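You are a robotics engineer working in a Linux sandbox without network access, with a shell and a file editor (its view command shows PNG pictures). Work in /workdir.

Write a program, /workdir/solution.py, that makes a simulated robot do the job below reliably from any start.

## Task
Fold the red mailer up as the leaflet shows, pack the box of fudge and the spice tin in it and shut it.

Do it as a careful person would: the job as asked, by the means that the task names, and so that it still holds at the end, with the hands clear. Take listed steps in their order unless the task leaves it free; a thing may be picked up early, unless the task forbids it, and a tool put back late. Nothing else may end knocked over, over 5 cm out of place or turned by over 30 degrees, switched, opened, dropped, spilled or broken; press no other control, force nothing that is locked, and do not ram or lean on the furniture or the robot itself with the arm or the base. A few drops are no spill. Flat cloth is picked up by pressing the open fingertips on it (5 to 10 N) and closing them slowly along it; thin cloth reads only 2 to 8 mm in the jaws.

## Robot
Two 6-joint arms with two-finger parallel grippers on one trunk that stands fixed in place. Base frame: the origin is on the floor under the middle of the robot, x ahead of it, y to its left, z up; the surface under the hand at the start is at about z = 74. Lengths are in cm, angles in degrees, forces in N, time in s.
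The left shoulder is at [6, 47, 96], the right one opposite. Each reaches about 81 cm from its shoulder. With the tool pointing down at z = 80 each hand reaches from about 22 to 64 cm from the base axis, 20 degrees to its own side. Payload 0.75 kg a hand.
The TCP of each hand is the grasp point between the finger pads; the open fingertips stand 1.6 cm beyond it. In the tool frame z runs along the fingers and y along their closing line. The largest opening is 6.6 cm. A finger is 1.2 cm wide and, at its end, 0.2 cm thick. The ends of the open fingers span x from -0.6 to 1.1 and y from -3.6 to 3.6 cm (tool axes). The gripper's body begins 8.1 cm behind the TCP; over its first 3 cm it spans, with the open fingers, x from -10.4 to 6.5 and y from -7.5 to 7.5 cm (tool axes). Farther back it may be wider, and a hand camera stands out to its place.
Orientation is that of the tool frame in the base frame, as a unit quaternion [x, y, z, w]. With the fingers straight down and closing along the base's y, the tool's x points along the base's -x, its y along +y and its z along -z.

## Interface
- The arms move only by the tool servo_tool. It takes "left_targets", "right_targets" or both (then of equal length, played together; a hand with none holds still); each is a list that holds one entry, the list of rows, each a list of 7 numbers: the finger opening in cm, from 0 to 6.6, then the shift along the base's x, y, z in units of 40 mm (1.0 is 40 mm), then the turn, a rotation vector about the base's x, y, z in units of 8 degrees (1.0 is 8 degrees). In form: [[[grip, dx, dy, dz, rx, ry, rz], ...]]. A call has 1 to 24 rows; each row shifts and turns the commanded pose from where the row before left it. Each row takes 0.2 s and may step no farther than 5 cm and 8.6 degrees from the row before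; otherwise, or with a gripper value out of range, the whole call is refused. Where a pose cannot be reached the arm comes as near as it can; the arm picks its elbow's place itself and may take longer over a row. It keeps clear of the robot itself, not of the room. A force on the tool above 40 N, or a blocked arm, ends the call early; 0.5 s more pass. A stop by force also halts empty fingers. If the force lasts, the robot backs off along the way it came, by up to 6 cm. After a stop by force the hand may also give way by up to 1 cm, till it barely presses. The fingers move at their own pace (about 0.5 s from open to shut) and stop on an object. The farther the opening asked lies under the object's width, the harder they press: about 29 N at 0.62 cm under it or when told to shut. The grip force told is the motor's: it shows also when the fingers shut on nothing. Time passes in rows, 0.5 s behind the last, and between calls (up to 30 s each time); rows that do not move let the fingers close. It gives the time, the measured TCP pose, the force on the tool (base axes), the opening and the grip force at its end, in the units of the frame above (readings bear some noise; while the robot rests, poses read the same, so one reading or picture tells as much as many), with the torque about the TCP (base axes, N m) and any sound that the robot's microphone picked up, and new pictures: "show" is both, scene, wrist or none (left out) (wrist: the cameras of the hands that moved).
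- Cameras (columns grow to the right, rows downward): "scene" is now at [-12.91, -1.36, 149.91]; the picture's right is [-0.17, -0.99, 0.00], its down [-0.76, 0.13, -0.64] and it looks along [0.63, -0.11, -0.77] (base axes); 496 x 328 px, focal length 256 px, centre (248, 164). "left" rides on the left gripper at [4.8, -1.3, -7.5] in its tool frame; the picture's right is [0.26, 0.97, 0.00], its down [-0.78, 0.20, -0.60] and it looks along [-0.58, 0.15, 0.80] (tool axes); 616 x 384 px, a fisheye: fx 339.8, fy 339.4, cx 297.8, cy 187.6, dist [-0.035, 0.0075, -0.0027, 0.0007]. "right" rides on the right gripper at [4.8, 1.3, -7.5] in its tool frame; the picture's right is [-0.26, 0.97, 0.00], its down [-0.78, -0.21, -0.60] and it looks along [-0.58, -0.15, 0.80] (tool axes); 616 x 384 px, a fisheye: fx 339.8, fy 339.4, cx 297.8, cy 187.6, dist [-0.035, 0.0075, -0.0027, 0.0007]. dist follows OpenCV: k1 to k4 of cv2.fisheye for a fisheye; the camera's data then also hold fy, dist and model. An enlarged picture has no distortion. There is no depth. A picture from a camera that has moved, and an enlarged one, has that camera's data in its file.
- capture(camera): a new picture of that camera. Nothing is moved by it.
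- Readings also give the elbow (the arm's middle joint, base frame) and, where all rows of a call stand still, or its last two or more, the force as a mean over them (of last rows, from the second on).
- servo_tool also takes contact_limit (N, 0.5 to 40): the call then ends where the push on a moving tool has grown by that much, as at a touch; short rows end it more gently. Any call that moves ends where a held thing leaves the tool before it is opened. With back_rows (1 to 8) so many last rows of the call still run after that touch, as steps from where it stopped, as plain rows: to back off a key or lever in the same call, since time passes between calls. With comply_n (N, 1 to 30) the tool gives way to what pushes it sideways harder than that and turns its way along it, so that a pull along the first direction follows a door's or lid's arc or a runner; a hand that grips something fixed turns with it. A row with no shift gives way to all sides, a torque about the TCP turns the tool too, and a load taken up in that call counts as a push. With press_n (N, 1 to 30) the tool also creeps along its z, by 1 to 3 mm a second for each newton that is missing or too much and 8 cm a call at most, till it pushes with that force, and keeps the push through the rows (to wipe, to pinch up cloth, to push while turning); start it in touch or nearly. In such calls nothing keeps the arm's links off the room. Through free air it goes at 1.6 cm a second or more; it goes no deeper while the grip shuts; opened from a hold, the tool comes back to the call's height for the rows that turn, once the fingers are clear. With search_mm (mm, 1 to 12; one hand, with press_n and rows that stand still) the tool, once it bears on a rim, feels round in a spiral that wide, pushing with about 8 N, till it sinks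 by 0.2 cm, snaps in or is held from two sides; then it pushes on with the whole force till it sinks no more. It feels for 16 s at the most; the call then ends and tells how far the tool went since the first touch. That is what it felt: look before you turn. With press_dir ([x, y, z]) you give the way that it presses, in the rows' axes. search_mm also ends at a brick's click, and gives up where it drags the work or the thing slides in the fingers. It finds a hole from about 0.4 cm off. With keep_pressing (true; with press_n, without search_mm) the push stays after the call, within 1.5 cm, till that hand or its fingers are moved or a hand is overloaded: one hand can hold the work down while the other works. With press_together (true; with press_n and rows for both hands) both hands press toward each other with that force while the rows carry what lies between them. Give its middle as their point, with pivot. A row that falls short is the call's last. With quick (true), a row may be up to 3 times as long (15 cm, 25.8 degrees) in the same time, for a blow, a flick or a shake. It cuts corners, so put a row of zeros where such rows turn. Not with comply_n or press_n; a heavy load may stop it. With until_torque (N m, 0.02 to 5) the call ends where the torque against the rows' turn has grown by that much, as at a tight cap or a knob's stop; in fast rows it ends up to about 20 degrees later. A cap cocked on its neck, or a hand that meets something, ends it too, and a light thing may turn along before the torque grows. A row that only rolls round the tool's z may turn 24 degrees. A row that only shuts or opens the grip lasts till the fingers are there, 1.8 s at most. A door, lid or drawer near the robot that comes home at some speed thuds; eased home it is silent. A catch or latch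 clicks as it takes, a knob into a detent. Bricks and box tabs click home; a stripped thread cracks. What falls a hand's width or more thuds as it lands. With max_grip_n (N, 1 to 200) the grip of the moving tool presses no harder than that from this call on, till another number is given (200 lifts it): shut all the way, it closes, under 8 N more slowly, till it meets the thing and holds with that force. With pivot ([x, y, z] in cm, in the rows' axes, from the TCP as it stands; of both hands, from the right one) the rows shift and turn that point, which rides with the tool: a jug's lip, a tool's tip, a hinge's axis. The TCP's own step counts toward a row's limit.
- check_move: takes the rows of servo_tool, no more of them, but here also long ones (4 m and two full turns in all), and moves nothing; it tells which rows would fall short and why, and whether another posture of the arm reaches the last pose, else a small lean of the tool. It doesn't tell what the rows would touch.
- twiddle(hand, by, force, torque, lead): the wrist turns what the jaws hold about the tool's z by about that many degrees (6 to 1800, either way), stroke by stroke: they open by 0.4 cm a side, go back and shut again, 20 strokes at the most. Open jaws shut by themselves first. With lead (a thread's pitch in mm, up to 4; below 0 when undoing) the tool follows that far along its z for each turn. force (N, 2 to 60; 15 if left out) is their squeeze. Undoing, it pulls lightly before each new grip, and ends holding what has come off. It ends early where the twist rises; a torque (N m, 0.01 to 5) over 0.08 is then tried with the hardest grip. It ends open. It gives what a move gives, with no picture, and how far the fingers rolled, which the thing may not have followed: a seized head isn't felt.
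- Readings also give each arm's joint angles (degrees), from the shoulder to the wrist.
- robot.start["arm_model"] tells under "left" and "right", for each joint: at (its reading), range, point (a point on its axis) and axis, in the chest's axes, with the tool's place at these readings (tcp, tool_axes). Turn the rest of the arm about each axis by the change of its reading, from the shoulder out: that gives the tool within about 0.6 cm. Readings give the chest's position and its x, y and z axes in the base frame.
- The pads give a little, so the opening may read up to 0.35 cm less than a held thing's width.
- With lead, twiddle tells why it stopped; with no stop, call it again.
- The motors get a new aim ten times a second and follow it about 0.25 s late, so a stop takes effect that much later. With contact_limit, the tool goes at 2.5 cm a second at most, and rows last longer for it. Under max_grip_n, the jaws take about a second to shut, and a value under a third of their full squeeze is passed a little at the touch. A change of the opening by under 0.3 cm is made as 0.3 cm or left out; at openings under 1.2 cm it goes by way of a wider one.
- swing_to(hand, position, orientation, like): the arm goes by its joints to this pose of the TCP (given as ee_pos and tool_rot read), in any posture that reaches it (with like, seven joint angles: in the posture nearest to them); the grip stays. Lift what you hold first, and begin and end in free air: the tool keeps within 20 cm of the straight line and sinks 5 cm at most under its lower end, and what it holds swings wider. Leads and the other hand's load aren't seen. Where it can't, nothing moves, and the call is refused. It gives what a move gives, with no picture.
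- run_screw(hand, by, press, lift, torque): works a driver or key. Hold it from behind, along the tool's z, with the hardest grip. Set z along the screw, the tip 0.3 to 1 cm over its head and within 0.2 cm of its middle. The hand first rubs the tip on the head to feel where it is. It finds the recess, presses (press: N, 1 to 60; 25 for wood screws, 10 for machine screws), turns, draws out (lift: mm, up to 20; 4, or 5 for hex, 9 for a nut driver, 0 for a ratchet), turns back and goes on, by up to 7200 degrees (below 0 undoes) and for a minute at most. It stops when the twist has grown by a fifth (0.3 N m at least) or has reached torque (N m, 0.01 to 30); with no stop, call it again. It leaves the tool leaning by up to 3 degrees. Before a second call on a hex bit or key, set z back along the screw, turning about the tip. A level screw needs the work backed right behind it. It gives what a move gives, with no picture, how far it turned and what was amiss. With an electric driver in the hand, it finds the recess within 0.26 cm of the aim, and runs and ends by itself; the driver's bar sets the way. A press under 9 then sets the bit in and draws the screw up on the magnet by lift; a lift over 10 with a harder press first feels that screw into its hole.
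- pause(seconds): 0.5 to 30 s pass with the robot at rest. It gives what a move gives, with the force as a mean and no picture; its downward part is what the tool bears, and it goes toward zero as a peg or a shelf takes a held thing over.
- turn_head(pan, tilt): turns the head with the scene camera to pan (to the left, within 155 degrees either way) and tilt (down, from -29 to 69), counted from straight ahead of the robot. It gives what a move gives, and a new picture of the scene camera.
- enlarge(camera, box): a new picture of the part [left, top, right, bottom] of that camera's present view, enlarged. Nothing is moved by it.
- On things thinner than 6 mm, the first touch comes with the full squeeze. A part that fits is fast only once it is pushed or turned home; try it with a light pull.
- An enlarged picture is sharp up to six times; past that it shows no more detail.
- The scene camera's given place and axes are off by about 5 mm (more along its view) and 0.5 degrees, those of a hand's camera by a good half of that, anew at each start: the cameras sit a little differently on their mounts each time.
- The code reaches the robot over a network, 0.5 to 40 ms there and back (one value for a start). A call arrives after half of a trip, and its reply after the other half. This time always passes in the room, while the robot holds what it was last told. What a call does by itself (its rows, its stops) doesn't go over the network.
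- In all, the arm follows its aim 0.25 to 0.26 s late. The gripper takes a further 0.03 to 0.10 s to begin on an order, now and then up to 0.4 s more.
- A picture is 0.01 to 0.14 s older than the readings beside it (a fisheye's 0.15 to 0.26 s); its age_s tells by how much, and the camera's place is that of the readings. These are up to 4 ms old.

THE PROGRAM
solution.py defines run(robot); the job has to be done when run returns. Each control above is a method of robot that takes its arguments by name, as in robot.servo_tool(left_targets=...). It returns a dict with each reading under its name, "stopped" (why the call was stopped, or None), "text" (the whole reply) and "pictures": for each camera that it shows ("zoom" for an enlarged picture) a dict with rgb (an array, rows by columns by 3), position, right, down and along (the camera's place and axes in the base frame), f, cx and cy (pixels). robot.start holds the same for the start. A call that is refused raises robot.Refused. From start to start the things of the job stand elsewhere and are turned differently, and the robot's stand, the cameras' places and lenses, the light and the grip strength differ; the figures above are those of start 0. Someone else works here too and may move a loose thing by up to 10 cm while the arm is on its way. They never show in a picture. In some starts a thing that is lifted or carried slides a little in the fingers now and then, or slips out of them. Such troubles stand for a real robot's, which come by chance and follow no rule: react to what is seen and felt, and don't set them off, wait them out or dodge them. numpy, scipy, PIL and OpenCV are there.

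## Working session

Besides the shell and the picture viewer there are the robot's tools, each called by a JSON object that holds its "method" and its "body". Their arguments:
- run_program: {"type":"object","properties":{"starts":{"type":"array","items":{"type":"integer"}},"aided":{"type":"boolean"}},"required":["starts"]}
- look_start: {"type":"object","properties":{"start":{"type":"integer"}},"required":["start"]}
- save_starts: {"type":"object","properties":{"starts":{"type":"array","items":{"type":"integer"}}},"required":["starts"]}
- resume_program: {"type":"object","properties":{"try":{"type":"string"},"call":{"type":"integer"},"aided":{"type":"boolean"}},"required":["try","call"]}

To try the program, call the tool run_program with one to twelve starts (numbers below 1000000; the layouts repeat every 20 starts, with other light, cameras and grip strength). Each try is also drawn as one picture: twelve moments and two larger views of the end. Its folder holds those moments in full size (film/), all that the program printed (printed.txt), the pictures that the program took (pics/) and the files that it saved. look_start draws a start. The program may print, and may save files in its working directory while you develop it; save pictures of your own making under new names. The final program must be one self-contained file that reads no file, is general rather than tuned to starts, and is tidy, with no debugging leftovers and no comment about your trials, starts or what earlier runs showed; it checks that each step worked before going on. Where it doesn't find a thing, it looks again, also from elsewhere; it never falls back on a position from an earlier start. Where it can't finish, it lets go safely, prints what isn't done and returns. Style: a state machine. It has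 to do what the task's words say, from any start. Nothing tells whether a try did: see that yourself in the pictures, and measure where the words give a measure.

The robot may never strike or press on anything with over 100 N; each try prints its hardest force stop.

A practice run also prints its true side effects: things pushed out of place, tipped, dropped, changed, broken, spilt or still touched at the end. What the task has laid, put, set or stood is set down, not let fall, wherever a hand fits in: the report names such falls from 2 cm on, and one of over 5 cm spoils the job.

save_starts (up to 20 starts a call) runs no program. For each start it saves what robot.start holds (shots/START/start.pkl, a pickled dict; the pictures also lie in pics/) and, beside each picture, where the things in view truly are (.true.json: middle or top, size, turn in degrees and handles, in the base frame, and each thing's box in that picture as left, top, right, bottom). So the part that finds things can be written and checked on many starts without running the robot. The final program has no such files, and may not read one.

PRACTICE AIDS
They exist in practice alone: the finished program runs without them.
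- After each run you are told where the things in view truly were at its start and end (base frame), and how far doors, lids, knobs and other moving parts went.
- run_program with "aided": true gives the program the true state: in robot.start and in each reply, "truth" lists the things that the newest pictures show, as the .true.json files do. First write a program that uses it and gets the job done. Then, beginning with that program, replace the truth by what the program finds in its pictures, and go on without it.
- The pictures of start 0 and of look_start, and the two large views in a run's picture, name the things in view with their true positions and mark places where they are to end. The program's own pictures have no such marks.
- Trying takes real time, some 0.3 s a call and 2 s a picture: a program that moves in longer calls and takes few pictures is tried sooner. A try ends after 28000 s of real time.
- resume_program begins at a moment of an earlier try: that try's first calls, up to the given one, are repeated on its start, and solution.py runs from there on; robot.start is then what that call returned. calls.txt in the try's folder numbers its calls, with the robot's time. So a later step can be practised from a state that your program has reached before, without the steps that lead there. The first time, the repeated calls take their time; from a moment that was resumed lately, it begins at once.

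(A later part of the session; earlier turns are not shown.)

```bash
cd /workdir; cat src/h_moves.py
```

```text
# --------------------------------------------------------------------------
# Moves on the mailer
# --------------------------------------------------------------------------
HAND_OF = {"L": "left", "R": "right"}
OTHER = {"left": "right", "right": "left", "L": "R", "R": "L"}
WORK_PLACE = (36.8, 5.5, -90.0)
HOLD = 21
EAR_WALL = 85.0

Fold = namedtuple("Fold", "name hinge out length camera lean opening force")


def toward_shoulder(hand, point):
    return unit((SHOULDER[hand] - point) * [1, 1, 0])


class Moves:
    """What the hands can do to the mailer."""

    def __init__(self, rig):
        self.rig = rig
        self.eyes = Eyes(rig)
        self.mailer = None

    def look(self, *hands, slack=0.8, loose=None):
        self.mailer = self.eyes.follow_mailer(self.mailer, hands, slack, loose)
        return self.mailer

    def rest_pose(self, hand):
        s = -MIRROR[hand]
        return np.array([31.0, 5.0 + 27.0 * s, 95.0]), hand_frame([0, 0, 0], [1, 0, 0], [0, -s, 0]), self.rig[hand].grip

    def rise(self, *hands, height=84.0):
        """Straight up until the fingertips are at a height."""
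        low = [hand for hand in hands if self.rig[hand].tips[2] < height - 0.5]
        if low:
            self.rig.follow({hand: through([self.rig[hand].pose, moved(self.rig[hand].pose, UP * (height - self.rig[hand].tips[2]))], 2.5)
                             for hand in low}, free=True)

    def room(self, pose, other):
        """How far a hand keeps from the other hand, the robot's platform and the mailer."""
        return min(hands_gap(pose, other), platform_gap(pose), self.mailer.clearance([pose]))

    def route(self, hand, goal, other=None):
        """A way through free air, straight by the joints or round by some roomy poses."""
        arm, other = self.rig[hand], other or self.rig[OTHER[hand]].pose
        start = arm.target
        need = min(1.5, self.room(start, other) - 0.3, self.room(goal, other) - 0.3)
        floor = min((p + R @ TIP)[2] for p, R, _ in (start, goal)) - 1.5
        aside = np.array([-1.0, -7.0 * MIRROR[hand], 3.0])
        rest = self.rest_pose(hand)
        for stops in ([], [moved(start, 4 * UP)], [moved(goal, 4 * UP)], [moved(start, aside)], [moved(goal, aside)],
                      [moved(start, aside), moved(goal, aside)], [moved(start, 2 * aside), moved(goal, 2 * aside)],
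                      [moved(start, aside), rest, moved(goal, aside)], [moved(start, 8 * UP), rest, moved(goal, 8 * UP)]):
            if arm.can_reach(stops):
                poses = [start, *stops, goal]
                way = [pose for a, b in zip(poses, poses[1:]) for pose in arm.joint_way(b, a)]
                if all(self.room(pose, other) > need and (pose[0] + pose[1] @ TIP)[2] > floor for pose in way):
                    return way
        raise Trouble(f"found no free way for the {hand} hand")

    def travel(self, goals):
        """Move hands through free air, together where their ways keep apart."""
        if len(goals) == 2:
            try:
                ways = {hand: self.route(hand, goals[hand], goals[OTHER[hand]]) for hand in HANDS}
                if min(hands_gap(*[way[min(k, len(way) - 1)] for way in ways.values()]) for k in range(max(map(len, ways.values())))) > 2:
                    self.rig.follow(ways, free=True)
                    return
            except Trouble:
                pass
        for hand in sorted(goals, key=lambda hand: -hands_gap(goals[hand], self.rig[OTHER[hand]].pose)):
            self.rig.follow({hand: self.route(hand, goals[hand])}, free=True)

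    def withdraw(self, *hands):
        self.rise(*hands)
        self.travel({hand: self.rest_pose(hand) for hand in hands})

    def come_down(self, poses, above=0.7, height=83.0):
        """Bring hands from above to a little over some poses."""
        self.travel({hand: moved(pose, UP * max(above + 1, height - (pose[0] + pose[1] @ TIP)[2])) for hand, pose in poses.items()})
        self.rig.follow({hand: through([self.rig[hand].target, moved(pose, UP * (above + 1))], 2.5) for hand, pose in poses.items()}, free=True)
        self.rig.follow({hand: through([self.rig[hand].target, moved(pose, UP * above)], 0.6) for hand, pose in poses.items()}, free=True)

    def bear_down(self, hand, force, keep=False):
        direction = unit(-UP + 0.3 * toward_shoulder(hand, self.rig[hand].tips))
        self.rig.press(hand, force, direction, **({"keep_pressing": True} if keep else {}))

    def frame(self, lean, closing, camera):
        """Tool axes from level vectors in the mailer's axes."""
        return hand_frame(*(self.mailer.axes @ [*vector, 0.0] for vector in (lean, closing, camera)))

    def hold_base(self, hand, spot, R):
        """Pin the base to the table with shut fingers."""
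        self.come_down({hand: tips_at(self.mailer.at(*spot, CARD), R)}, above=0.5)
        self.bear_down(hand, HOLD, keep=True)

    def slide_blank(self, goal):
        """Slide the flat blank toward a place with a fingertip of each hand on it."""
        m = self.mailer
        turn = wrap(goal.yaw - m.yaw)
        count = int(np.ceil(max(np.hypot(goal.x - m.x, goal.y - m.y) / 0.8, abs(turn) / 2.0, 1)))
        places = [Mailer(m.x + (goal.x - m.x) * f, m.y + (goal.y - m.y) * f, m.yaw + turn * f) for f in np.linspace(0, 1, count + 1)]
        spots = [(0, 0), (0, 17), (0, 25)] + [(s * u, v) for s in (-1, 1) for u, v in ((12, 0), (19, 0), (5, 0), (10.5, 17.5))]

        def way(hand, spot, lean):
            out = []
            for place in places:
                point = place.at(*spot, CARD)
                back = toward_shoulder(hand, point)
                out.append(tips_at(point, hand_frame(lean * back, np.cross(UP, back), back)))
            return out

        options = {hand: [] for hand in HANDS}
        for hand in HANDS:
            for spot in spots:
                for lean in (0, 15, 30):
                    poses = way(hand, spot, lean)
                    if self.rig[hand].can_reach(poses[::4] + [poses[-1], moved(poses[0], 8 * UP), moved(poses[-1], 8 * UP)], 5):
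                        options[hand].append((spot, lean, poses))
                        break
        pairs = [(min(np.hypot(*np.subtract(a[0], b[0])), 32) - 0.1 * (a[1] + b[1]), a[2], b[2])
                 for a in options["left"] for b in options["right"]
                 if min(hands_gap(a[2][k], b[2][k]) for k in (0, count // 2, count)) > 2.5 and a[2][0][0][1] > b[2][0][0][1]]
        if not pairs:
            raise Trouble("found no way to slide the blank")
        ways = dict(zip(HANDS, max(pairs, key=lambda pair: pair[0])[1:]))
        self.come_down({hand: ways[hand][0] for hand in HANDS}, above=0.5)
        for hand in HANDS:
            self.bear_down(hand, 9)
        depth = {hand: self.rig[hand].tips[2] - TABLE - CARD for hand in HANDS}
        ways = {hand: [moved(pose, UP * depth[hand]) for pose in ways[hand][1:]] for hand in HANDS}
        for _ in range(4):
            self.rig.follow(ways, settle=1, press_n=9, press_dir=[0.0, 0.0, -1.0])
            self.note("sliding")
            if max(np.linalg.norm((ways[hand][-1][0] - self.rig[hand].pose[0])[:2]) for hand in HANDS) < 0.3:
                break
            ways = {hand: through([self.rig[hand].pose, ways[hand][-1]], 0.5) for hand in HANDS}
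        self.rise(*HANDS)

    def finger_at(self, fold, angle, gap=0.0, depth=0.0):
        """The pose whose outer finger bears on a panel that stands at an angle.

        The fingertip reaches past the panel's edge by depth; gap keeps the pad away from the panel.
        """
        m = self.mailer
        out, R = m.axes @ [*fold.out, 0.0], self.frame(fold.lean, fold.out, fold.camera)
        along, face = out * cosd(angle) + UP * sind(angle), out * sind(angle) - UP * cosd(angle)
        point = m.at(*fold.hinge, CARD / 2) + fold.length * along + CARD / 2 * face
        if angle < 90 - np.dot(fold.lean, fold.out):
            point = point + depth * R[:, 2] + gap * out
        else:
            point = point - depth * along + gap * face
        return tips_at(point, R, fold.opening, out)

    def edge_angle(self, fold):
        """How steeply the line from a crease to the free edge beyond it rises."""
        R, t = self.mailer.panel_poses()[fold.name]
        edge = R @ [*(np.array(fold.hinge) + fold.length * np.array(fold.out)), 0.0] + t - self.mailer.at(*fold.hinge, CARD / 2)
        return np.degrees(np.arctan2(edge[2], edge @ self.mailer.axes @ [*fold.out, 0.0]))

    def lift_edge(self, hand, fold, last, force):
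        """Press a pad against a panel's edge and rise with it to an angle; says whether the edge came along."""
        arm, first = self.rig[hand], max(0.0, self.edge_angle(fold))
        inward, clear = -self.mailer.axes @ [*fold.out, 0.0], fold.length * sind(first)
        contact = self.finger_at(fold, first, 0.0, min(1.2, clear - 0.3))
        self.rig.line(hand, moved(contact, 0.5 * UP - 0.7 * inward), moved(contact, 0.1 * UP - 0.4 * inward), step=0.5, free=True)
        if clear < 0.9:
            self.rig.press(hand, 3.0, -UP, rows=9)
        level = arm.pose[0][2]

        def drawn_in(height):
            return fold.length * cosd(first) - np.sqrt(fold.length**2 - min(clear + height, 0.95 * fold.length) ** 2)

        self.rig.nudge(hand, ((contact[0] - arm.pose[0]) @ inward + force / 8) * inward)
        for _ in range(24):
            risen, felt = arm.pose[0][2] - level, -arm.force @ inward
            print(f"      risen {risen:.2f} ahead {(arm.pose[0] - contact[0]) @ inward - drawn_in(risen):.2f} F {f1(arm.force,0)}")
            if (arm.pose[0] - contact[0]) @ inward > drawn_in(risen) + 1.5 + min(1.2, clear):
                break
            if clear + risen > fold.length * sind(last) - 0.2:
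                self.note("lifted")
                return True
            step = (0.5 if risen < 1.5 else 0.8) * (felt > 0.8 * force - 1)
            follow = drawn_in(risen + step) - drawn_in(risen)
            self.rig.nudge(hand, step * UP + (follow + np.clip((force - felt) / 12, -0.3, 0.5)) * inward)
        self.note("slipped")
        return False

    def let_edge_go(self, hand, fold):
        out = self.mailer.axes @ [*fold.out, 0.0]
        arm = self.rig[hand]
        self.rig.line(hand, moved(arm.pose, ((self.finger_at(fold, 0, 1.6)[0] - arm.pose[0]) @ out) * out), step=0.8, free=True)
        self.note("let go")

    def pry(self, hand, fold):
        """Bend a flat panel up just enough for a pad to get below its edge."""
        for _ in range(5):
            if fold.length * sind(self.edge_angle(fold)) > 0.9:
                return
            if self.rig[hand].tips[2] > TABLE + 6:
                self.come_down({hand: self.finger_at(fold, 0.0, 0.8)}, above=1.5)
            self.look(hand)
            self.lift_edge(hand, fold, 40, fold.force)
            self.let_edge_go(hand, fold)
        raise Trouble(f"could not lift the {fold.name}")

    def get_under(self, hand, fold, angle=48):
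        """Raise a pried panel on a pad."""
        for _ in range(3):
            self.rig.line(hand, moved(self.finger_at(fold, self.edge_angle(fold), 1.0), 0.5 * UP), step=1.5, free=True)
            self.look(hand)
            if self.lift_edge(hand, fold, angle, 4.5):
                return
            self.let_edge_go(hand, fold)
        raise Trouble(f"could not get under the {fold.name}")

    def lead(self, hand, fold, angle):
        """Push a raised panel on over its crease."""
        depth = min(1.3, fold.length * sind(55) - (self.rig[hand].pose[0] - self.finger_at(fold, 0)[0])[2])
        self.rig.follow({hand: [self.finger_at(fold, a, 0.0, np.interp(a, [55, 80], [max(0.6, depth), 1.3]))
                                for a in (*range(57, int(angle) - 3, 6), angle)]}, settle=2)
        self.note("led")

    def crease(self, hand, fold, angle, seconds):
        """Fold a flat panel well over, hold it there so that the crease sets, and let it come back."""
        self.pry(hand, fold)
        self.get_under(hand, fold)
        self.lead(hand, fold, angle)
        self.rig.call("pause", seconds=seconds)
        self.note("held")
        rest = 0.6 * (angle - 13)
        self.rig.follow({hand: [self.finger_at(fold, a, gap, 1.3) for a, gap in
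                                [(a, 0.0) for a in np.arange(angle - 10, rest, -14)] + [(rest, 0.6), (rest, 1.2)]]}, free=True)
        self.rise(hand, height=TABLE + max(10.0, fold.length + 2))

    def side_point(self, side, outer, top, inner, reach, gap=0.0):
        """A point on the outside of a side's inner wall, `reach` from its crease."""
        total = outer + top + inner
        links = ((6.5, outer), (0.69, outer + top), (reach, total), (CARD / 2 + gap, total - 90))
        out, height = sum(length * np.array([cosd(angle), sind(angle)]) for length, angle in links)
        return self.mailer.at(SIDES[side] * (8.83 + out), -0.5, CARD / 2 + height)

    def side_push(self, side, outer, top, inner, depth, gap=0.0):
        """The pose whose outer finger bears on a side's edge, or on its face once that is steep enough."""
        s, total = SIDES[side], outer + top + inner
        lean = np.interp(outer, [0, 60], [9, 16])
        R = self.frame((s * lean, np.interp(outer, [0, 50], [-3, -9])), (1, 0), (0, 1))
        out = s * self.mailer.axes[:, 0]
        if total < 90 - lean:
            point = self.side_point(side, outer, top, inner, 6.26) + depth * R[:, 2] + gap * out
        else:
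            point = self.side_point(side, outer, top, inner, 6.26 - depth, gap)
        return tips_at(point, R, np.interp(total, [100, 160, 174], [4.6, 3.8, 1.2]), out)

    def raise_side(self, side):
        """Bend a side up against the ears and fold the strip at its top over, so that both creases set."""
        s, hand = SIDES[side], HAND_OF[side]
        fold = Fold("inner " + side, (s * 15.33, -0.5), (s, 0), 6.95, (0, 1), (9 * s, -3), 4.6, 10)
        self.pry(hand, fold)
        self.get_under(hand, fold, 40)
        for outer in (np.arange(3, 30, 3), np.arange(30, 60, 3), np.arange(60, 91, 3)):
            self.rig.follow({hand: [self.side_push(side, a, 10, np.interp(a, [30, 70], [38, 33]), np.interp(a, [3, 45, 90], [1.0, 2.0, 3.4])) for a in outer]})
            self.note("raised")
        for tops in (np.arange(12, 45, 6), np.arange(48, 75, 6), np.arange(78, 103, 6)):
            self.rig.follow({hand: [self.side_push(side, 92, top, 36, np.interp(top, [12, 100], [3.4, 2.4])) for top in tops]})
            self.note("top")
        self.rig.call("pause", seconds=10)
        self.note("held", [hand])
        self.rig.follow({hand: [self.side_push(side, *angles, 2.4, gap) for *angles, gap in
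                                ((88, 88, 32, 0), (82, 76, 28, 0), (76, 66, 26, 0), (70, 58, 24, 0), (62, 52, 22, 0), (54, 46, 20, 0), (48, 42, 18, 0.8))]}, free=True)
        self.rise(hand, height=90.0)
        self.note("side raised")

    def ear_sweep(self, side, camera, lean):
        """Poses that sweep a front ear round with one finger and end pinching it to the standing wall."""
        m, s = self.mailer, SIDES[side]
        _, V, _ = m.axes.T
        up, inward = UP * sind(EAR_WALL) - V * cosd(EAR_WALL), V * sind(EAR_WALL) + UP * cosd(EAR_WALL)
        R = from_rotvec((90 - EAR_WALL) * m.axes[:, 0]) @ self.frame((s * lean, 0), (0, 1), (s * camera, 0))
        return [tips_at(m.at(s * (8.48 + out), -5.4, CARD / 2) + 3.0 * up + ahead * inward, R, opening, V)
                for out, ahead, opening in ((4.0, -2.8, 1.5), (4.0, -0.8, 2.0), (3.9, 0.8, 3.6), (3.2, 2.2, 5.0), (1.8, 3.3, 5.0), (0.2, 3.6, 5.0),
                                            (-1.4, 3.1, 5.0), (-2.4, 2.2, 3.6), (-2.9, 1.2, 2.0), (-2.9, 0.3, SHUT))]

    def plan_front_ears(self):
        """A posture for each hand in which both reach their sweeps and keep apart."""
        options = {}
        for side, hand in HAND_OF.items():
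            postures = [(-1, lean) for lean in (15, 8, 22, 0, 30)] + [(1, lean) for lean in (22, 30, 15, 36)]
            options[side] = [posture for posture in postures for sweep in [self.ear_sweep(side, *posture)]
                             if self.rig[hand].can_reach(sweep + [moved(sweep[0], 7 * UP), moved(sweep[-1], 7 * UP)], 4)]
        for _, left, right in sorted((i + k, a, b) for i, a in enumerate(options["L"]) for k, b in enumerate(options["R"])):
            a, b = self.ear_sweep("L", *left), self.ear_sweep("R", *right)
            if min(hands_gap(moved(x, height * UP), y) for own, other in ((a, b), (b, a)) for x, y in [(own[-2], other[-1])] for height in (0, 3, 7)) > 1.0:
                return {"L": left, "R": right}
        raise Trouble("found no way to fold the front ears")

    def pinch_front_wall(self, side, posture):
        """Take hold of the standing front wall and keep it nearly upright."""
        hand, V = HAND_OF[side], self.mailer.axes[:, 1]
        hold = moved(self.ear_sweep(side, *posture)[-1], -0.3 * V)
        self.come_down({hand: moved(hold, -1.0 * V, 5.0)}, above=0.0)
        self.rig.line(hand, moved(hold, 0, 1.5), hold, step=0.5, settle=4)

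    def fold_front_ear(self, side, posture):
        hand, sweep = HAND_OF[side], self.ear_sweep(side, *posture)
        self.come_down({hand: sweep[0]}, above=0.0)
        for part in (sweep[:4], sweep[3:7], sweep[6:9]):
            self.rig.follow({hand: through(part, 0.8)})
            self.note("sweep")
        self.rig.line(hand, sweep[-1], step=0.5, settle=4)
        self.note("pinched")

    def carry(self, hands, goal):
        """Slide the mailer to a place with the hands that hold it."""
        m, turn = self.mailer, wrap(goal.yaw - self.mailer.yaw)
        count = int(np.ceil(max(np.hypot(goal.x - m.x, goal.y - m.y) / 0.6, abs(turn) / 2.0, 1)))
        places = [m.changed(f * np.array([goal.x - m.x, goal.y - m.y, turn])) for f in np.arange(1, count + 1) / count]
        self.rig.follow({hand: [(place.at(0, 0) + place.axes @ m.axes.T @ (p - m.at(0, 0)), place.axes @ m.axes.T @ R, opening) for place in places]
                         for hand in hands for p, R, opening in [self.rig[hand].target]}, settle=2)
        self.mailer = places[-1]

    def release_front_wall(self, side, posture):
        hand, sweep = HAND_OF[side], self.ear_sweep(side, *posture)
        self.rig.line(hand, sweep[-2], moved(sweep[-2], 2.0 * self.mailer.axes[:, 1], OPEN), step=0.7, free=True)
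        self.rise(hand)

    def back_ear_pinch(self, side, spot, lean, opening=SHUT):
        """The pose with a spot of a back ear between the fingertips; spot counts up the wall and away from it."""
        angle = self.mailer.angles["back"]
        along, height = rot_z(angle)[:2, :2] @ spot
        point = self.mailer.at(SIDES[side] * 8.48, 5.4 + along, CARD / 2 + height)
        return tips_at(point, self.frame((0, lean), (1, 0), (0, -SIDES[side])), opening)

    def pinch_back_ears(self, pinches):
        """pinches: for each side, the spot and the hand's lean."""
        poses = {HAND_OF[side]: self.back_ear_pinch(side, *pinch) for side, pinch in pinches.items()}
        self.come_down({hand: moved(pose, -0.6 * MIRROR[hand] * self.mailer.axes[:, 0], 3.2) for hand, pose in poses.items()}, above=0.0, height=84.0)
        self.rig.follow({hand: through([self.rig[hand].target, pose], 0.2) for hand, pose in poses.items()}, settle=3)
        self.note("ears pinched")

    def turn_back_wall(self, hands, goal, within, limit):
        """Turn the back wall up by pinched ears until it is seen at an angle; the table keeps the base from turning along."""
        m, turned = self.mailer, 0.0
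        poses, hinge = {hand: self.rig[hand].target for hand in hands}, m.at(0, 5.4, CARD / 2)
        for _ in range(4):
            lack = goal - self.mailer.angles["back"]
            if abs(lack) < within:
                return
            step = min(lack, limit - turned)
            turns = [from_rotvec(a * m.axes[:, 0]) for a in turned + np.linspace(0, step, 2 + int(abs(step) / 3))[1:]]
            self.rig.follow({hand: [(hinge + turn @ (p - hinge), turn @ R, SHUT) for turn in turns] for hand, (p, R, _) in poses.items()}, settle=1)
            turned += step
            self.mailer.angles["back"] = goal - 2
            self.note("back wall")
            self.look(loose={"back": 12})
        raise Trouble("could not raise the back wall")

    def raise_back_wall(self):
        """Both hands turn the back wall part of the way; the left one takes a new hold and ends the turn."""
        self.pinch_back_ears({"L": ((1.8, 3.2), 15), "R": ((1.8, 3.2), 5)})
        self.turn_back_wall(HANDS, 37, 8, 38)
        self.let_go("left", height=84.0)
        self.pinch_back_ears({"L": ((3.2, 3.1), 30)})
        self.let_go("right")
        self.travel({"right": tips_at(self.mailer.at(12, -1, 13), self.frame((5, -18), (1, 0), (0, 1)), 2.6)})
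        self.turn_back_wall(["left"], 89, 1.3, 64)

    def let_go(self, hand, opening=2.4, height=88.0):
        self.rig.follow({hand: [moved(self.rig[hand].target, 0, opening)]}, settle=3)
        self.rise(hand, height=height)

    def clamp_ears(self, side):
        """Pinch the ears of one side with the fingertips pressed on the base: that holds the mailer and its back wall."""
        s, hand = SIDES[side], HAND_OF[side]
        R = self.frame((0, -18), (1, 0), (0, 1))

        def at(height, opening):
            return tips_at(self.mailer.at(s * 8.48, 1.5, height), R, opening)

        self.come_down({hand: moved(at(2.6, 2.6), -0.5 * s * self.mailer.axes[:, 0])}, above=0.0)
        self.rig.line(hand, at(2.0, 1.2), at(0.9, 1.2), step=0.4, free=True)
        self.note("straddling")
        self.clamp(hand)

    def clamp(self, hand):
        self.rig.press(hand, 6, -UP)
        self.rig[hand].grip = SHUT
        self.rig.press(hand, 18, -UP, rows=10, keep_pressing=True, max_grip_n=200)

    def roll_side(self, side):
        """Push a creased side upright, roll its inner wall over the ears and pinch it home."""
        s, hand = SIDES[side], HAND_OF[side]
        out = s * self.mailer.axes[:, 0]

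        def at(outer, top, inner, reach, lean, opening=None, gap=0.0):
            point = self.side_point(side, outer, top, inner, reach, gap)
            opening = opening or (self.mailer.at(s * 9.1, 0) - point) @ out / cosd(lean)
            return tips_at(point, self.frame((s * lean, -9), (1, 0), (0, 1)), opening, -out)

        start = at(50, 40, 25, 3.0, 18, OPEN, 2.5)
        self.come_down({hand: start}, above=0.0, height=88.0)
        self.rig.line(hand, *[at(*angles, 3.0, 18, OPEN, 0.3) for angles in ((50, 40, 25), (65, 44, 28), (78, 48, 31), (91, 52, 33))], step=0.5)
        self.note("upright")
        self.rig.line(hand, at(91, 60, 35, 3.0, 18), step=0.4, settle=1)
        self.note("closed in")
        for step in ((80, 42, 3.3, 16), (92, 52, 3.7, 12), (92, 68, 4.1, 6), (90, 82, 4.6, 0)):
            self.rig.line(hand, at(91, *step), step=0.3)
            self.note("down")
        self.rig.line(hand, tips_at(self.mailer.at(s * 8.48, -0.5, 1.2), self.frame((0, -9), (1, 0), (0, 1)), 1.5), step=0.4)
        self.note("deep")
        self.rig.follow({hand: [moved(self.rig[hand].target, 0, SHUT)]}, settle=5, max_grip_n=200)
        self.note("rolled")
        self.rig.follow({hand: [moved(self.rig[hand].target, 0, 3.5)]}, settle=4)
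        self.note("opened", [hand])
```

```bash
cd /workdir; cat src/a_core.py src/b_arms.py
```

```text
import re
from collections import namedtuple
from functools import lru_cache

import cv2
import numpy as np
from scipy.spatial.transform import Rotation

# --------------------------------------------------------------------------
# Geometry (cm and degrees throughout)
# --------------------------------------------------------------------------
TABLE = 74.0
UP = np.array([0.0, 0.0, 1.0])
HANDS = ("left", "right")


class Trouble(Exception):
    """A step did not go as planned."""


def unit(v):
    v = np.asarray(v, float)
    return v / np.linalg.norm(v)


def sind(a):
    return np.sin(np.radians(a))


def cosd(a):
    return np.cos(np.radians(a))


def wrap(a, period=360.0):
    return (a + period / 2) % period - period / 2


def rot_x(a):
    c, s = cosd(a), sind(a)
    return np.array([[1, 0, 0], [0, c, -s], [0, s, c]])


def rot_y(a):
    c, s = cosd(a), sind(a)
    return np.array([[c, 0, s], [0, 1, 0], [-s, 0, c]])


def rot_z(a):
    c, s = cosd(a), sind(a)
    return np.array([[c, -s, 0], [s, c, 0], [0, 0, 1]])


def from_rotvec(w):
    return cv2.Rodrigues(np.radians(np.asarray(w, float)))[0]


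def to_rotvec(R):
    return np.degrees(Rotation.from_matrix(R).as_rotvec())


def robust_fit(misfit, x, doubt, widths):
    """Gauss-Newton steps on misfit(x), with x near zero by `doubt` and misfits beyond `widths` counting less.

    Returns x, its weight matrix and the misfits.
    """
    doubt = np.asarray(doubt, float)
    for width in widths:
        r = misfit(x)
        J = np.column_stack([(misfit(x + 1e-3 * d) - r) / 1e-3 for d in np.diag(doubt)])
        step = np.zeros(len(x))
        for _ in range(6):
            weight = 1 / (1 + ((r + J @ step) / width) ** 2)
            H = J.T @ (weight[:, None] * J) + np.eye(len(x))
            step = -np.linalg.solve(H, J.T @ (weight * r) + x / doubt)
        x = x + step * doubt
    return x, H / np.outer(doubt, doubt), misfit(x)


def tool_frame(z, y):
    """Tool axes with the fingers along z and closing as nearly along y as can be."""
    z = unit(z)
    y = unit(np.asarray(y, float) - z * (z @ y))
    return np.column_stack([np.cross(y, z), y, z])


def steps_between(a, b, step, turn):
    need = max(np.linalg.norm(b[0] - a[0]) / step, np.linalg.norm(to_rotvec(b[1] @ a[1].T)) / turn)
    return max(1, int(np.ceil(need - 1e-6)))


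def through(poses, step=1.0, turn=6.0):
    """Poses (p, R, opening) on straight lines through some poses, the first left out."""
    way = []
    for a, b in zip(poses, poses[1:]):
        n, w = steps_between(a, b, step, turn), to_rotvec(b[1] @ a[1].T)
        way += [(a[0] + (b[0] - a[0]) * f, from_rotvec(w * f) @ a[1], a[2] + (b[2] - a[2]) * f) for f in np.arange(1, n + 1) / n]
    return way


def moved(pose, shift, opening=None):
    return pose[0] + shift, pose[1], pose[2] if opening is None else opening


# --------------------------------------------------------------------------
# Arm kinematics
# --------------------------------------------------------------------------
MIRROR = {"left": -1.0, "right": 1.0}
SHOULDER = {"left": np.array([6.0, 47.0, 96.0]), "right": np.array([6.0, -47.0, 96.0])}
UPPER_ARM = np.array([6.0, 0.0, 30.0])
FOREARM = 30.0
WRIST_TO_TCP = 20.0
FLANGE = np.array([[0.0, 0, 1], [0, 1, 0], [-1, 0, 0]])
JOINT_RANGE = np.array([[-170, 170], [-100, 66], [16, 172], [-168, 168], [9, 121], [-168, 168]], float)


def arm_chain(hand, q):
    """TCP, tool axes, joint axes and a point on each joint axis."""
    s = MIRROR[hand]
    waist = rot_z(s * q[0])
    upper = waist @ rot_y(q[1])
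    fore = upper @ rot_y(q[2] - 90)
    rolled = fore @ rot_x(s * q[3])
    bent = rolled @ rot_y(q[4])
    elbow = SHOULDER[hand] + upper @ UPPER_ARM
    wrist = elbow + FOREARM * fore[:, 0]
    axes = np.array([s * UP, waist[:, 1], waist[:, 1], s * fore[:, 0], rolled[:, 1], s * bent[:, 0]])
    points = np.array([SHOULDER[hand], SHOULDER[hand], elbow, wrist, wrist, wrist])
    return wrist + WRIST_TO_TCP * bent[:, 0], bent @ rot_x(s * q[5]) @ FLANGE, axes, points


def forward(hand, q):
    return arm_chain(hand, q)[:2]


def inverse(hand, p, R):
    """Joint angles for a pose (elbow up, wrist bent forward), or None if it is too far."""
    s = MIRROR[hand]
    w = p - WRIST_TO_TCP * R[:, 2] - SHOULDER[hand]
    a, d = np.linalg.norm(UPPER_ARM), np.linalg.norm(w)
    if not 10.0 < d < a + FOREARM - 0.01:
        return None
    waist = np.degrees(np.arctan2(w[1], w[0]))
    rise = np.degrees(np.arcsin(w[2] / d))
    upper = rise + np.degrees(np.arccos((a * a + d * d - FOREARM**2) / (2 * a * d)))
    fore = rise - np.degrees(np.arccos((FOREARM**2 + d * d - a * a) / (2 * FOREARM * d)))
    shoulder = np.degrees(np.arctan2(UPPER_ARM[2], UPPER_ARM[0])) - upper
    W = (rot_z(waist) @ rot_y(-fore)).T @ R @ FLANGE.T
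    wrist = np.degrees([np.arctan2(W[1, 0], -W[2, 0]), np.arccos(np.clip(W[0, 0], -1, 1)), np.arctan2(W[0, 1], W[0, 2])])
    return np.array([s * waist, shoulder, 90 - fore - shoulder, s * wrist[0], wrist[1], s * wrist[2]])


def joint_margin(q):
    """Degrees left to the nearest end of the joints' working ranges."""
    return -99.0 if q is None else float(min((q - JOINT_RANGE[:, 0]).min(), (JOINT_RANGE[:, 1] - q).min()))


# --------------------------------------------------------------------------
# The shape of a hand, for keeping clear
# --------------------------------------------------------------------------
OPEN, SHUT = 6.6, 0.0
TIP = np.array([0.25, 0.0, 1.6])
PLATFORM_EDGE, PLATFORM_TOP = 17.0, 83.3


def hand_boxes(opening):
    """(low corner, high corner) of the boxes that make up a hand, in tool axes."""
    boxes = [((-2.3, -7.5, -10.2), (2.3, 7.5, -7.6)), ((-12.0, -2.4, -13.5), (-2.3, 2.4, -8.6)),
             ((2.3, -2.6, -10.0), (6.5, 2.6, -7.0)), ((-3.0, -3.0, -23.0), (3.0, 3.0, -10.2))]
    for low, high, half, thick in ((0.4, 1.6, 0.8, 0.45), (-1.4, 0.4, 1.3, 1.05), (-3.2, -1.4, 1.9, 1.7), (-7.6, -3.2, 2.6, 2.3)):
        boxes.append(((0.25 - half, opening / 2, low), (0.25 + half, opening / 2 + thick, high)))
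        boxes.append(((0.25 - half, -opening / 2 - thick, low), (0.25 + half, -opening / 2, high)))
    return np.array(boxes)


@lru_cache(maxsize=None)
def hand_points(opening):
    """Points along the edges of a hand's boxes."""
    points = []
    for low, high in hand_boxes(opening):
        grid = np.stack(np.meshgrid(*[np.linspace(a, b, 2 + int((b - a) / 2.2)) for a, b in zip(low, high)]), -1).reshape(-1, 3)
        points.append(grid[((grid == low) | (grid == high)).sum(1) >= 2])
    return np.concatenate(points)


def hand_cloud(pose):
    return pose[0] + hand_points(round(float(pose[2]), 1)) @ pose[1].T


def distance_to_hand(points, pose):
    """Distance of the nearest of some points from a hand at (p, R, opening); below 0 inside it."""
    boxes = hand_boxes(pose[2])
    local = ((points - pose[0]) @ pose[1])[:, None]
    gap = np.maximum(boxes[:, 0] - local, local - boxes[:, 1])
    return float((np.linalg.norm(np.maximum(gap, 0), axis=-1) + np.minimum(gap.max(-1), 0)).min())


def hands_gap(a, b):
    return min(distance_to_hand(hand_cloud(a), b), distance_to_hand(hand_cloud(b), a))


def platform_gap(pose):
    cloud = hand_cloud(pose)
    return float(np.maximum(cloud[:, 0] - PLATFORM_EDGE, cloud[:, 2] - PLATFORM_TOP).min())


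def hand_frame(lean, closing, camera):
    """Tool axes for a hand that leans by the level vector `lean` (degrees), its fisheye on the side `camera`."""
    angle = np.linalg.norm(lean)
    R = tool_frame(-UP * cosd(angle) - np.asarray(lean) / max(angle, 1e-9) * sind(angle), closing)
    return R if R[:, 0] @ camera > 0 else R @ rot_z(180)


def tips_at(point, R, opening=SHUT, finger=None):
    """The pose with the fingertips' middle at a point, or the pad's tip of the finger on the side `finger`."""
    tip = TIP if finger is None else TIP + [0, np.sign(R[:, 1] @ finger) * opening / 2, 0]
    return point - R @ tip, R, opening


# --------------------------------------------------------------------------
# Moving the soft arms precisely
# --------------------------------------------------------------------------
STICTION = np.array([0.15, 0.96, 0.40, 0.22, 0.27, 0.21])
CREEP = np.array([0.1, 0.04, 0.14, 0.25, 0.4, 0.5])
ROW_SHIFT, ROW_TURN = 4.9, 8.4
BODY_MARGIN = 1.0


def sag(hand, q):
    """How far gravity draws each joint from its aim."""
    _, R, axes, points = arm_chain(hand, q)
    lever = np.cross(-UP, axes)
    upper, fore, tool = lever @ (points[2] - points[1]) / 30, lever @ (points[3] - points[2]) / 30, lever @ R[:, 2]
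    return np.array([0, 0.67 * upper[1] + 0.98 * fore[1], 0.35 * fore[2], 0.43 * tool[3], 0.47 * tool[4], 0])


class Arm:
    """One arm: what it was told, where it is, and what its readings are off by."""

    def __init__(self, hand, reading):
        self.hand = hand
        self.zero, self.base, self.tool, self.mount = np.zeros(6), np.zeros(3), np.zeros(3), np.zeros(6)
        self.lag = np.zeros(6)
        self.sent = (np.array(reading[hand + "_ee_pos"]), Rotation.from_quat(reading[hand + "_tool_rot"]).as_matrix())
        self.time = reading["t"]
        self.read(reading)
        self.grip = min(OPEN, self.width)
        self.goal = self.q.copy()
        self.learn()

    def read(self, reading):
        self.read_pose = (np.array(reading[self.hand + "_ee_pos"]),
                          Rotation.from_quat(reading[self.hand + "_tool_rot"]).as_matrix())
        q = inverse(self.hand, *self.read_pose)
        self.q = np.delete(reading[self.hand + "_joint angles"], 2) if q is None else q
        self.force = np.array(reading[self.hand + "_wrist_force"])
        self.width = reading[self.hand + "_grip_width"]

    def place(self, q):
        """Where the tool truly is when the joints read q."""
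        p, R = forward(self.hand, q + self.zero)
        return p + self.base + R @ self.tool, R

    def joints(self, p, R):
        """What the joints read when the tool truly is at a pose, or None."""
        q = inverse(self.hand, p - self.base - R @ self.tool, R)
        return None if q is None else q - self.zero

    def camera(self, picture, q):
        """A picture of this hand's camera, with the camera's true place."""
        local, (p, R) = shifted(in_axes(picture, *forward(self.hand, q)), self.mount), self.place(q)
        return in_axes(local, -R.T @ p, R.T)

    @property
    def pose(self):
        return *self.place(self.q), self.grip

    @property
    def tips(self):
        p, R, _ = self.pose
        return p + R @ TIP

    @property
    def target(self):
        """Where the tool was last meant to go."""
        return *self.place(self.goal), self.grip

    def learn(self):
        """With the hand in free air: note the offset between commands and the motors' aim."""
        p, R = forward(self.hand, self.q - self.lag - sag(self.hand, self.q))
        self.offset = (p - self.sent[0], self.sent[1].T @ R)

    def halt(self, grip):
        """After a stop, the motors aim at where the arm stands."""
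        self.goal, self.grip = self.q.copy(), grip
        self.lag = np.clip(-sag(self.hand, self.q), -STICTION, STICTION)
        self.learn()

    def rest(self, until):
        """Standing joints creep toward their aim."""
        eased = self.lag * np.exp(-CREEP * max(0.0, until - self.time))
        self.goal = self.goal + eased - self.lag
        self.lag, self.time = eased, until

    def solve(self, p, R):
        q = self.joints(p, R)
        if joint_margin(q) < -2:
            raise Trouble(f"the {self.hand} hand cannot reach {np.round(p, 1)}")
        return q

    def can_reach(self, poses, margin=2.0):
        """Whether the joints and the robot's own body let the hand get to all these poses."""
        for p, R, opening in poses:
            q = self.joints(p, R)
            if joint_margin(q) < margin or platform_gap((*forward(self.hand, q), opening)) < BODY_MARGIN:
                return False
        return True

    def joint_way(self, pose, start=None, step=4.0, turn=7.0):
        """Poses on the way there by the joints."""
        a, b = self.goal if start is None else self.solve(*start[:2]), self.solve(*pose[:2])
        probe = [self.place(a + (b - a) * k / 8) for k in range(9)]
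        n = 8 * max(max(np.linalg.norm(y[0] - x[0]) / step, np.linalg.norm(to_rotvec(y[1] @ x[1].T)) / turn)
                    for x, y in zip(probe, probe[1:]))
        n = max(1, int(np.ceil(max(n, np.abs(b - a).max() / 12))))
        return [(*self.place(a + (b - a) * k / n), pose[2]) for k in range(1, n + 1)]

    def aims(self, poses):
        """Commanded poses that lead the joints by their friction; the first only takes up the slack."""
        joints = [self.solve(*pose[:2]) for pose in poses]
        out = []
        for k, q in enumerate(joints):
            step = q - self.goal
            self.lag = np.where(np.abs(step) > 0.02, -np.sign(step) * STICTION, self.lag)
            for aim in ([self.goal, q] if k == 0 else [q]):
                p, R = forward(self.hand, aim - self.lag - sag(self.hand, aim))
                out.append((p - self.offset[0], R @ self.offset[1].T))
            self.goal = q
        return out


class Rig:
    """Both arms and the cameras."""

    def __init__(self, robot):
        self.robot = robot
        self.reply, self.time = robot.start, robot.start["t"]
        self.arms = {hand: Arm(hand, robot.start) for hand in HANDS}

    def __getitem__(self, hand):
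        return self.arms[hand]

    def call(self, tool, **arguments):
        self.reply = getattr(self.robot, tool)(**arguments)
        if "left_ee_pos" in self.reply:
            self.time = self.reply["t"]
            for arm in self.arms.values():
                arm.read(self.reply)
        return self.reply

    def check(self, ways):
        """Refuse ways that are out of reach or bring the hands into each other."""
        for hand, way in ways.items():
            for pose in way:
                self[hand].solve(*pose[:2])
        limit = min(0.2, hands_gap(self["left"].pose, self["right"].pose) - 0.2)
        for k in range(max(map(len, ways.values()))):
            if hands_gap(*[ways[hand][k] if hand in ways else self[hand].pose for hand in HANDS]) < limit:
                raise Trouble("the hands would meet")

    def follow(self, ways, free=False, settle=0, carrying=False, **options):
        """Lead the hands through lists of true poses (p, R, opening), one pose a row.

        free says that the hands end in free air. Returns why the motion was stopped, or None.
        """
        count = max(map(len, ways.values()))
        ways = {hand: list(way) + [way[-1]] * (count - len(way) + settle) for hand, way in ways.items()}
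        self.check(ways)
        aims, grips, rows, steps = {}, {}, {hand: [] for hand in ways}, []
        for hand, way in ways.items():
            self[hand].rest(self.time)
            aims[hand], grips[hand] = self[hand].aims(way), [self[hand].grip] + [pose[2] for pose in way]
        for k in range(count + settle + 1):
            parts = max(steps_between(self[h].sent, aims[h][k], ROW_SHIFT, ROW_TURN) for h in ways)
            steps += [k] * parts
            for hand in ways:
                arm, (p, R) = self[hand], aims[hand][k]
                row = [grips[hand][k], *((p - arm.sent[0]) / 4 / parts), *(to_rotvec(R @ arm.sent[1].T) / 8 / parts)]
                rows[hand] += [[float(x) for x in row]] * parts
                arm.sent, arm.grip = (p, R), grips[hand][k]
        size, show = int(np.ceil(len(steps) / np.ceil(len(steps) / 24))), options.pop("show", None)
        for first in range(0, len(steps), size):
            batch = {hand + "_targets": [rows[hand][first:first + size]] for hand in ways}
            if show and first + size >= len(steps):
                batch["show"] = show
            reply = self.call("servo_tool", **batch, **options)
            stopped = reply["stopped"] or ("a move fell short" if "out of reach" in reply["text"] else None)
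            if stopped:
                row = re.search(r"row (\d+)", stopped)
                done = steps[min(first + (int(row[1]) - 1 if row else 0), len(steps) - 1)]
                for hand in ways:
                    self[hand].halt(grips[hand][done])
                if "held thing" in stopped and not carrying:
                    done = min(max(1, done - 1), count + settle - 1)
                    return self.follow({hand: way[done:] for hand, way in ways.items()}, free, **options) if done else None
                if "contact_limit" not in options:
                    raise Trouble(stopped)
                break
        for hand in ways:
            arm = self[hand]
            arm.time = self.time
            if free or options.get("press_n"):
                arm.goal = arm.q.copy()
                arm.learn()
        return self.reply["stopped"]

    def line(self, hand, *poses, step=1.0, turn=6.0, **options):
        """Straight lines from pose to pose."""
        return self.follow({hand: through([self[hand].target, *poses], step, turn)}, **options)

    def travel(self, goals, **options):
        """Through free air by the joints."""
        return self.follow({hand: self[hand].joint_way(pose) for hand, pose in goals.items()}, free=True, **options)

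    def press(self, hand, force, direction=-UP, rows=6, **options):
        """Creep along a direction until the hand pushes with this force."""
        arm = self[hand]
        self.call("servo_tool", **{hand + "_targets": [[[float(arm.grip)] + [0.0] * 6] * rows]},
                  press_n=force, press_dir=[float(x) for x in direction], **options)
        arm.goal, arm.time = arm.q.copy(), self.time
        arm.learn()
        return self.reply["stopped"]


    def nudge(self, hand, shift):
        """Move a hand's command by a small step, whatever holds the hand back."""
        arm = self[hand]
        rows = [[float(x) for x in (arm.grip, *(shift / 8), 0, 0, 0)]] * 2
        stopped = self.call("servo_tool", **{hand + "_targets": [rows]})["stopped"]
        arm.sent, arm.goal, arm.time = (arm.sent[0] + shift, arm.sent[1]), arm.q.copy(), self.time
        if stopped:
            arm.halt(arm.grip)
            raise Trouble(stopped)
```

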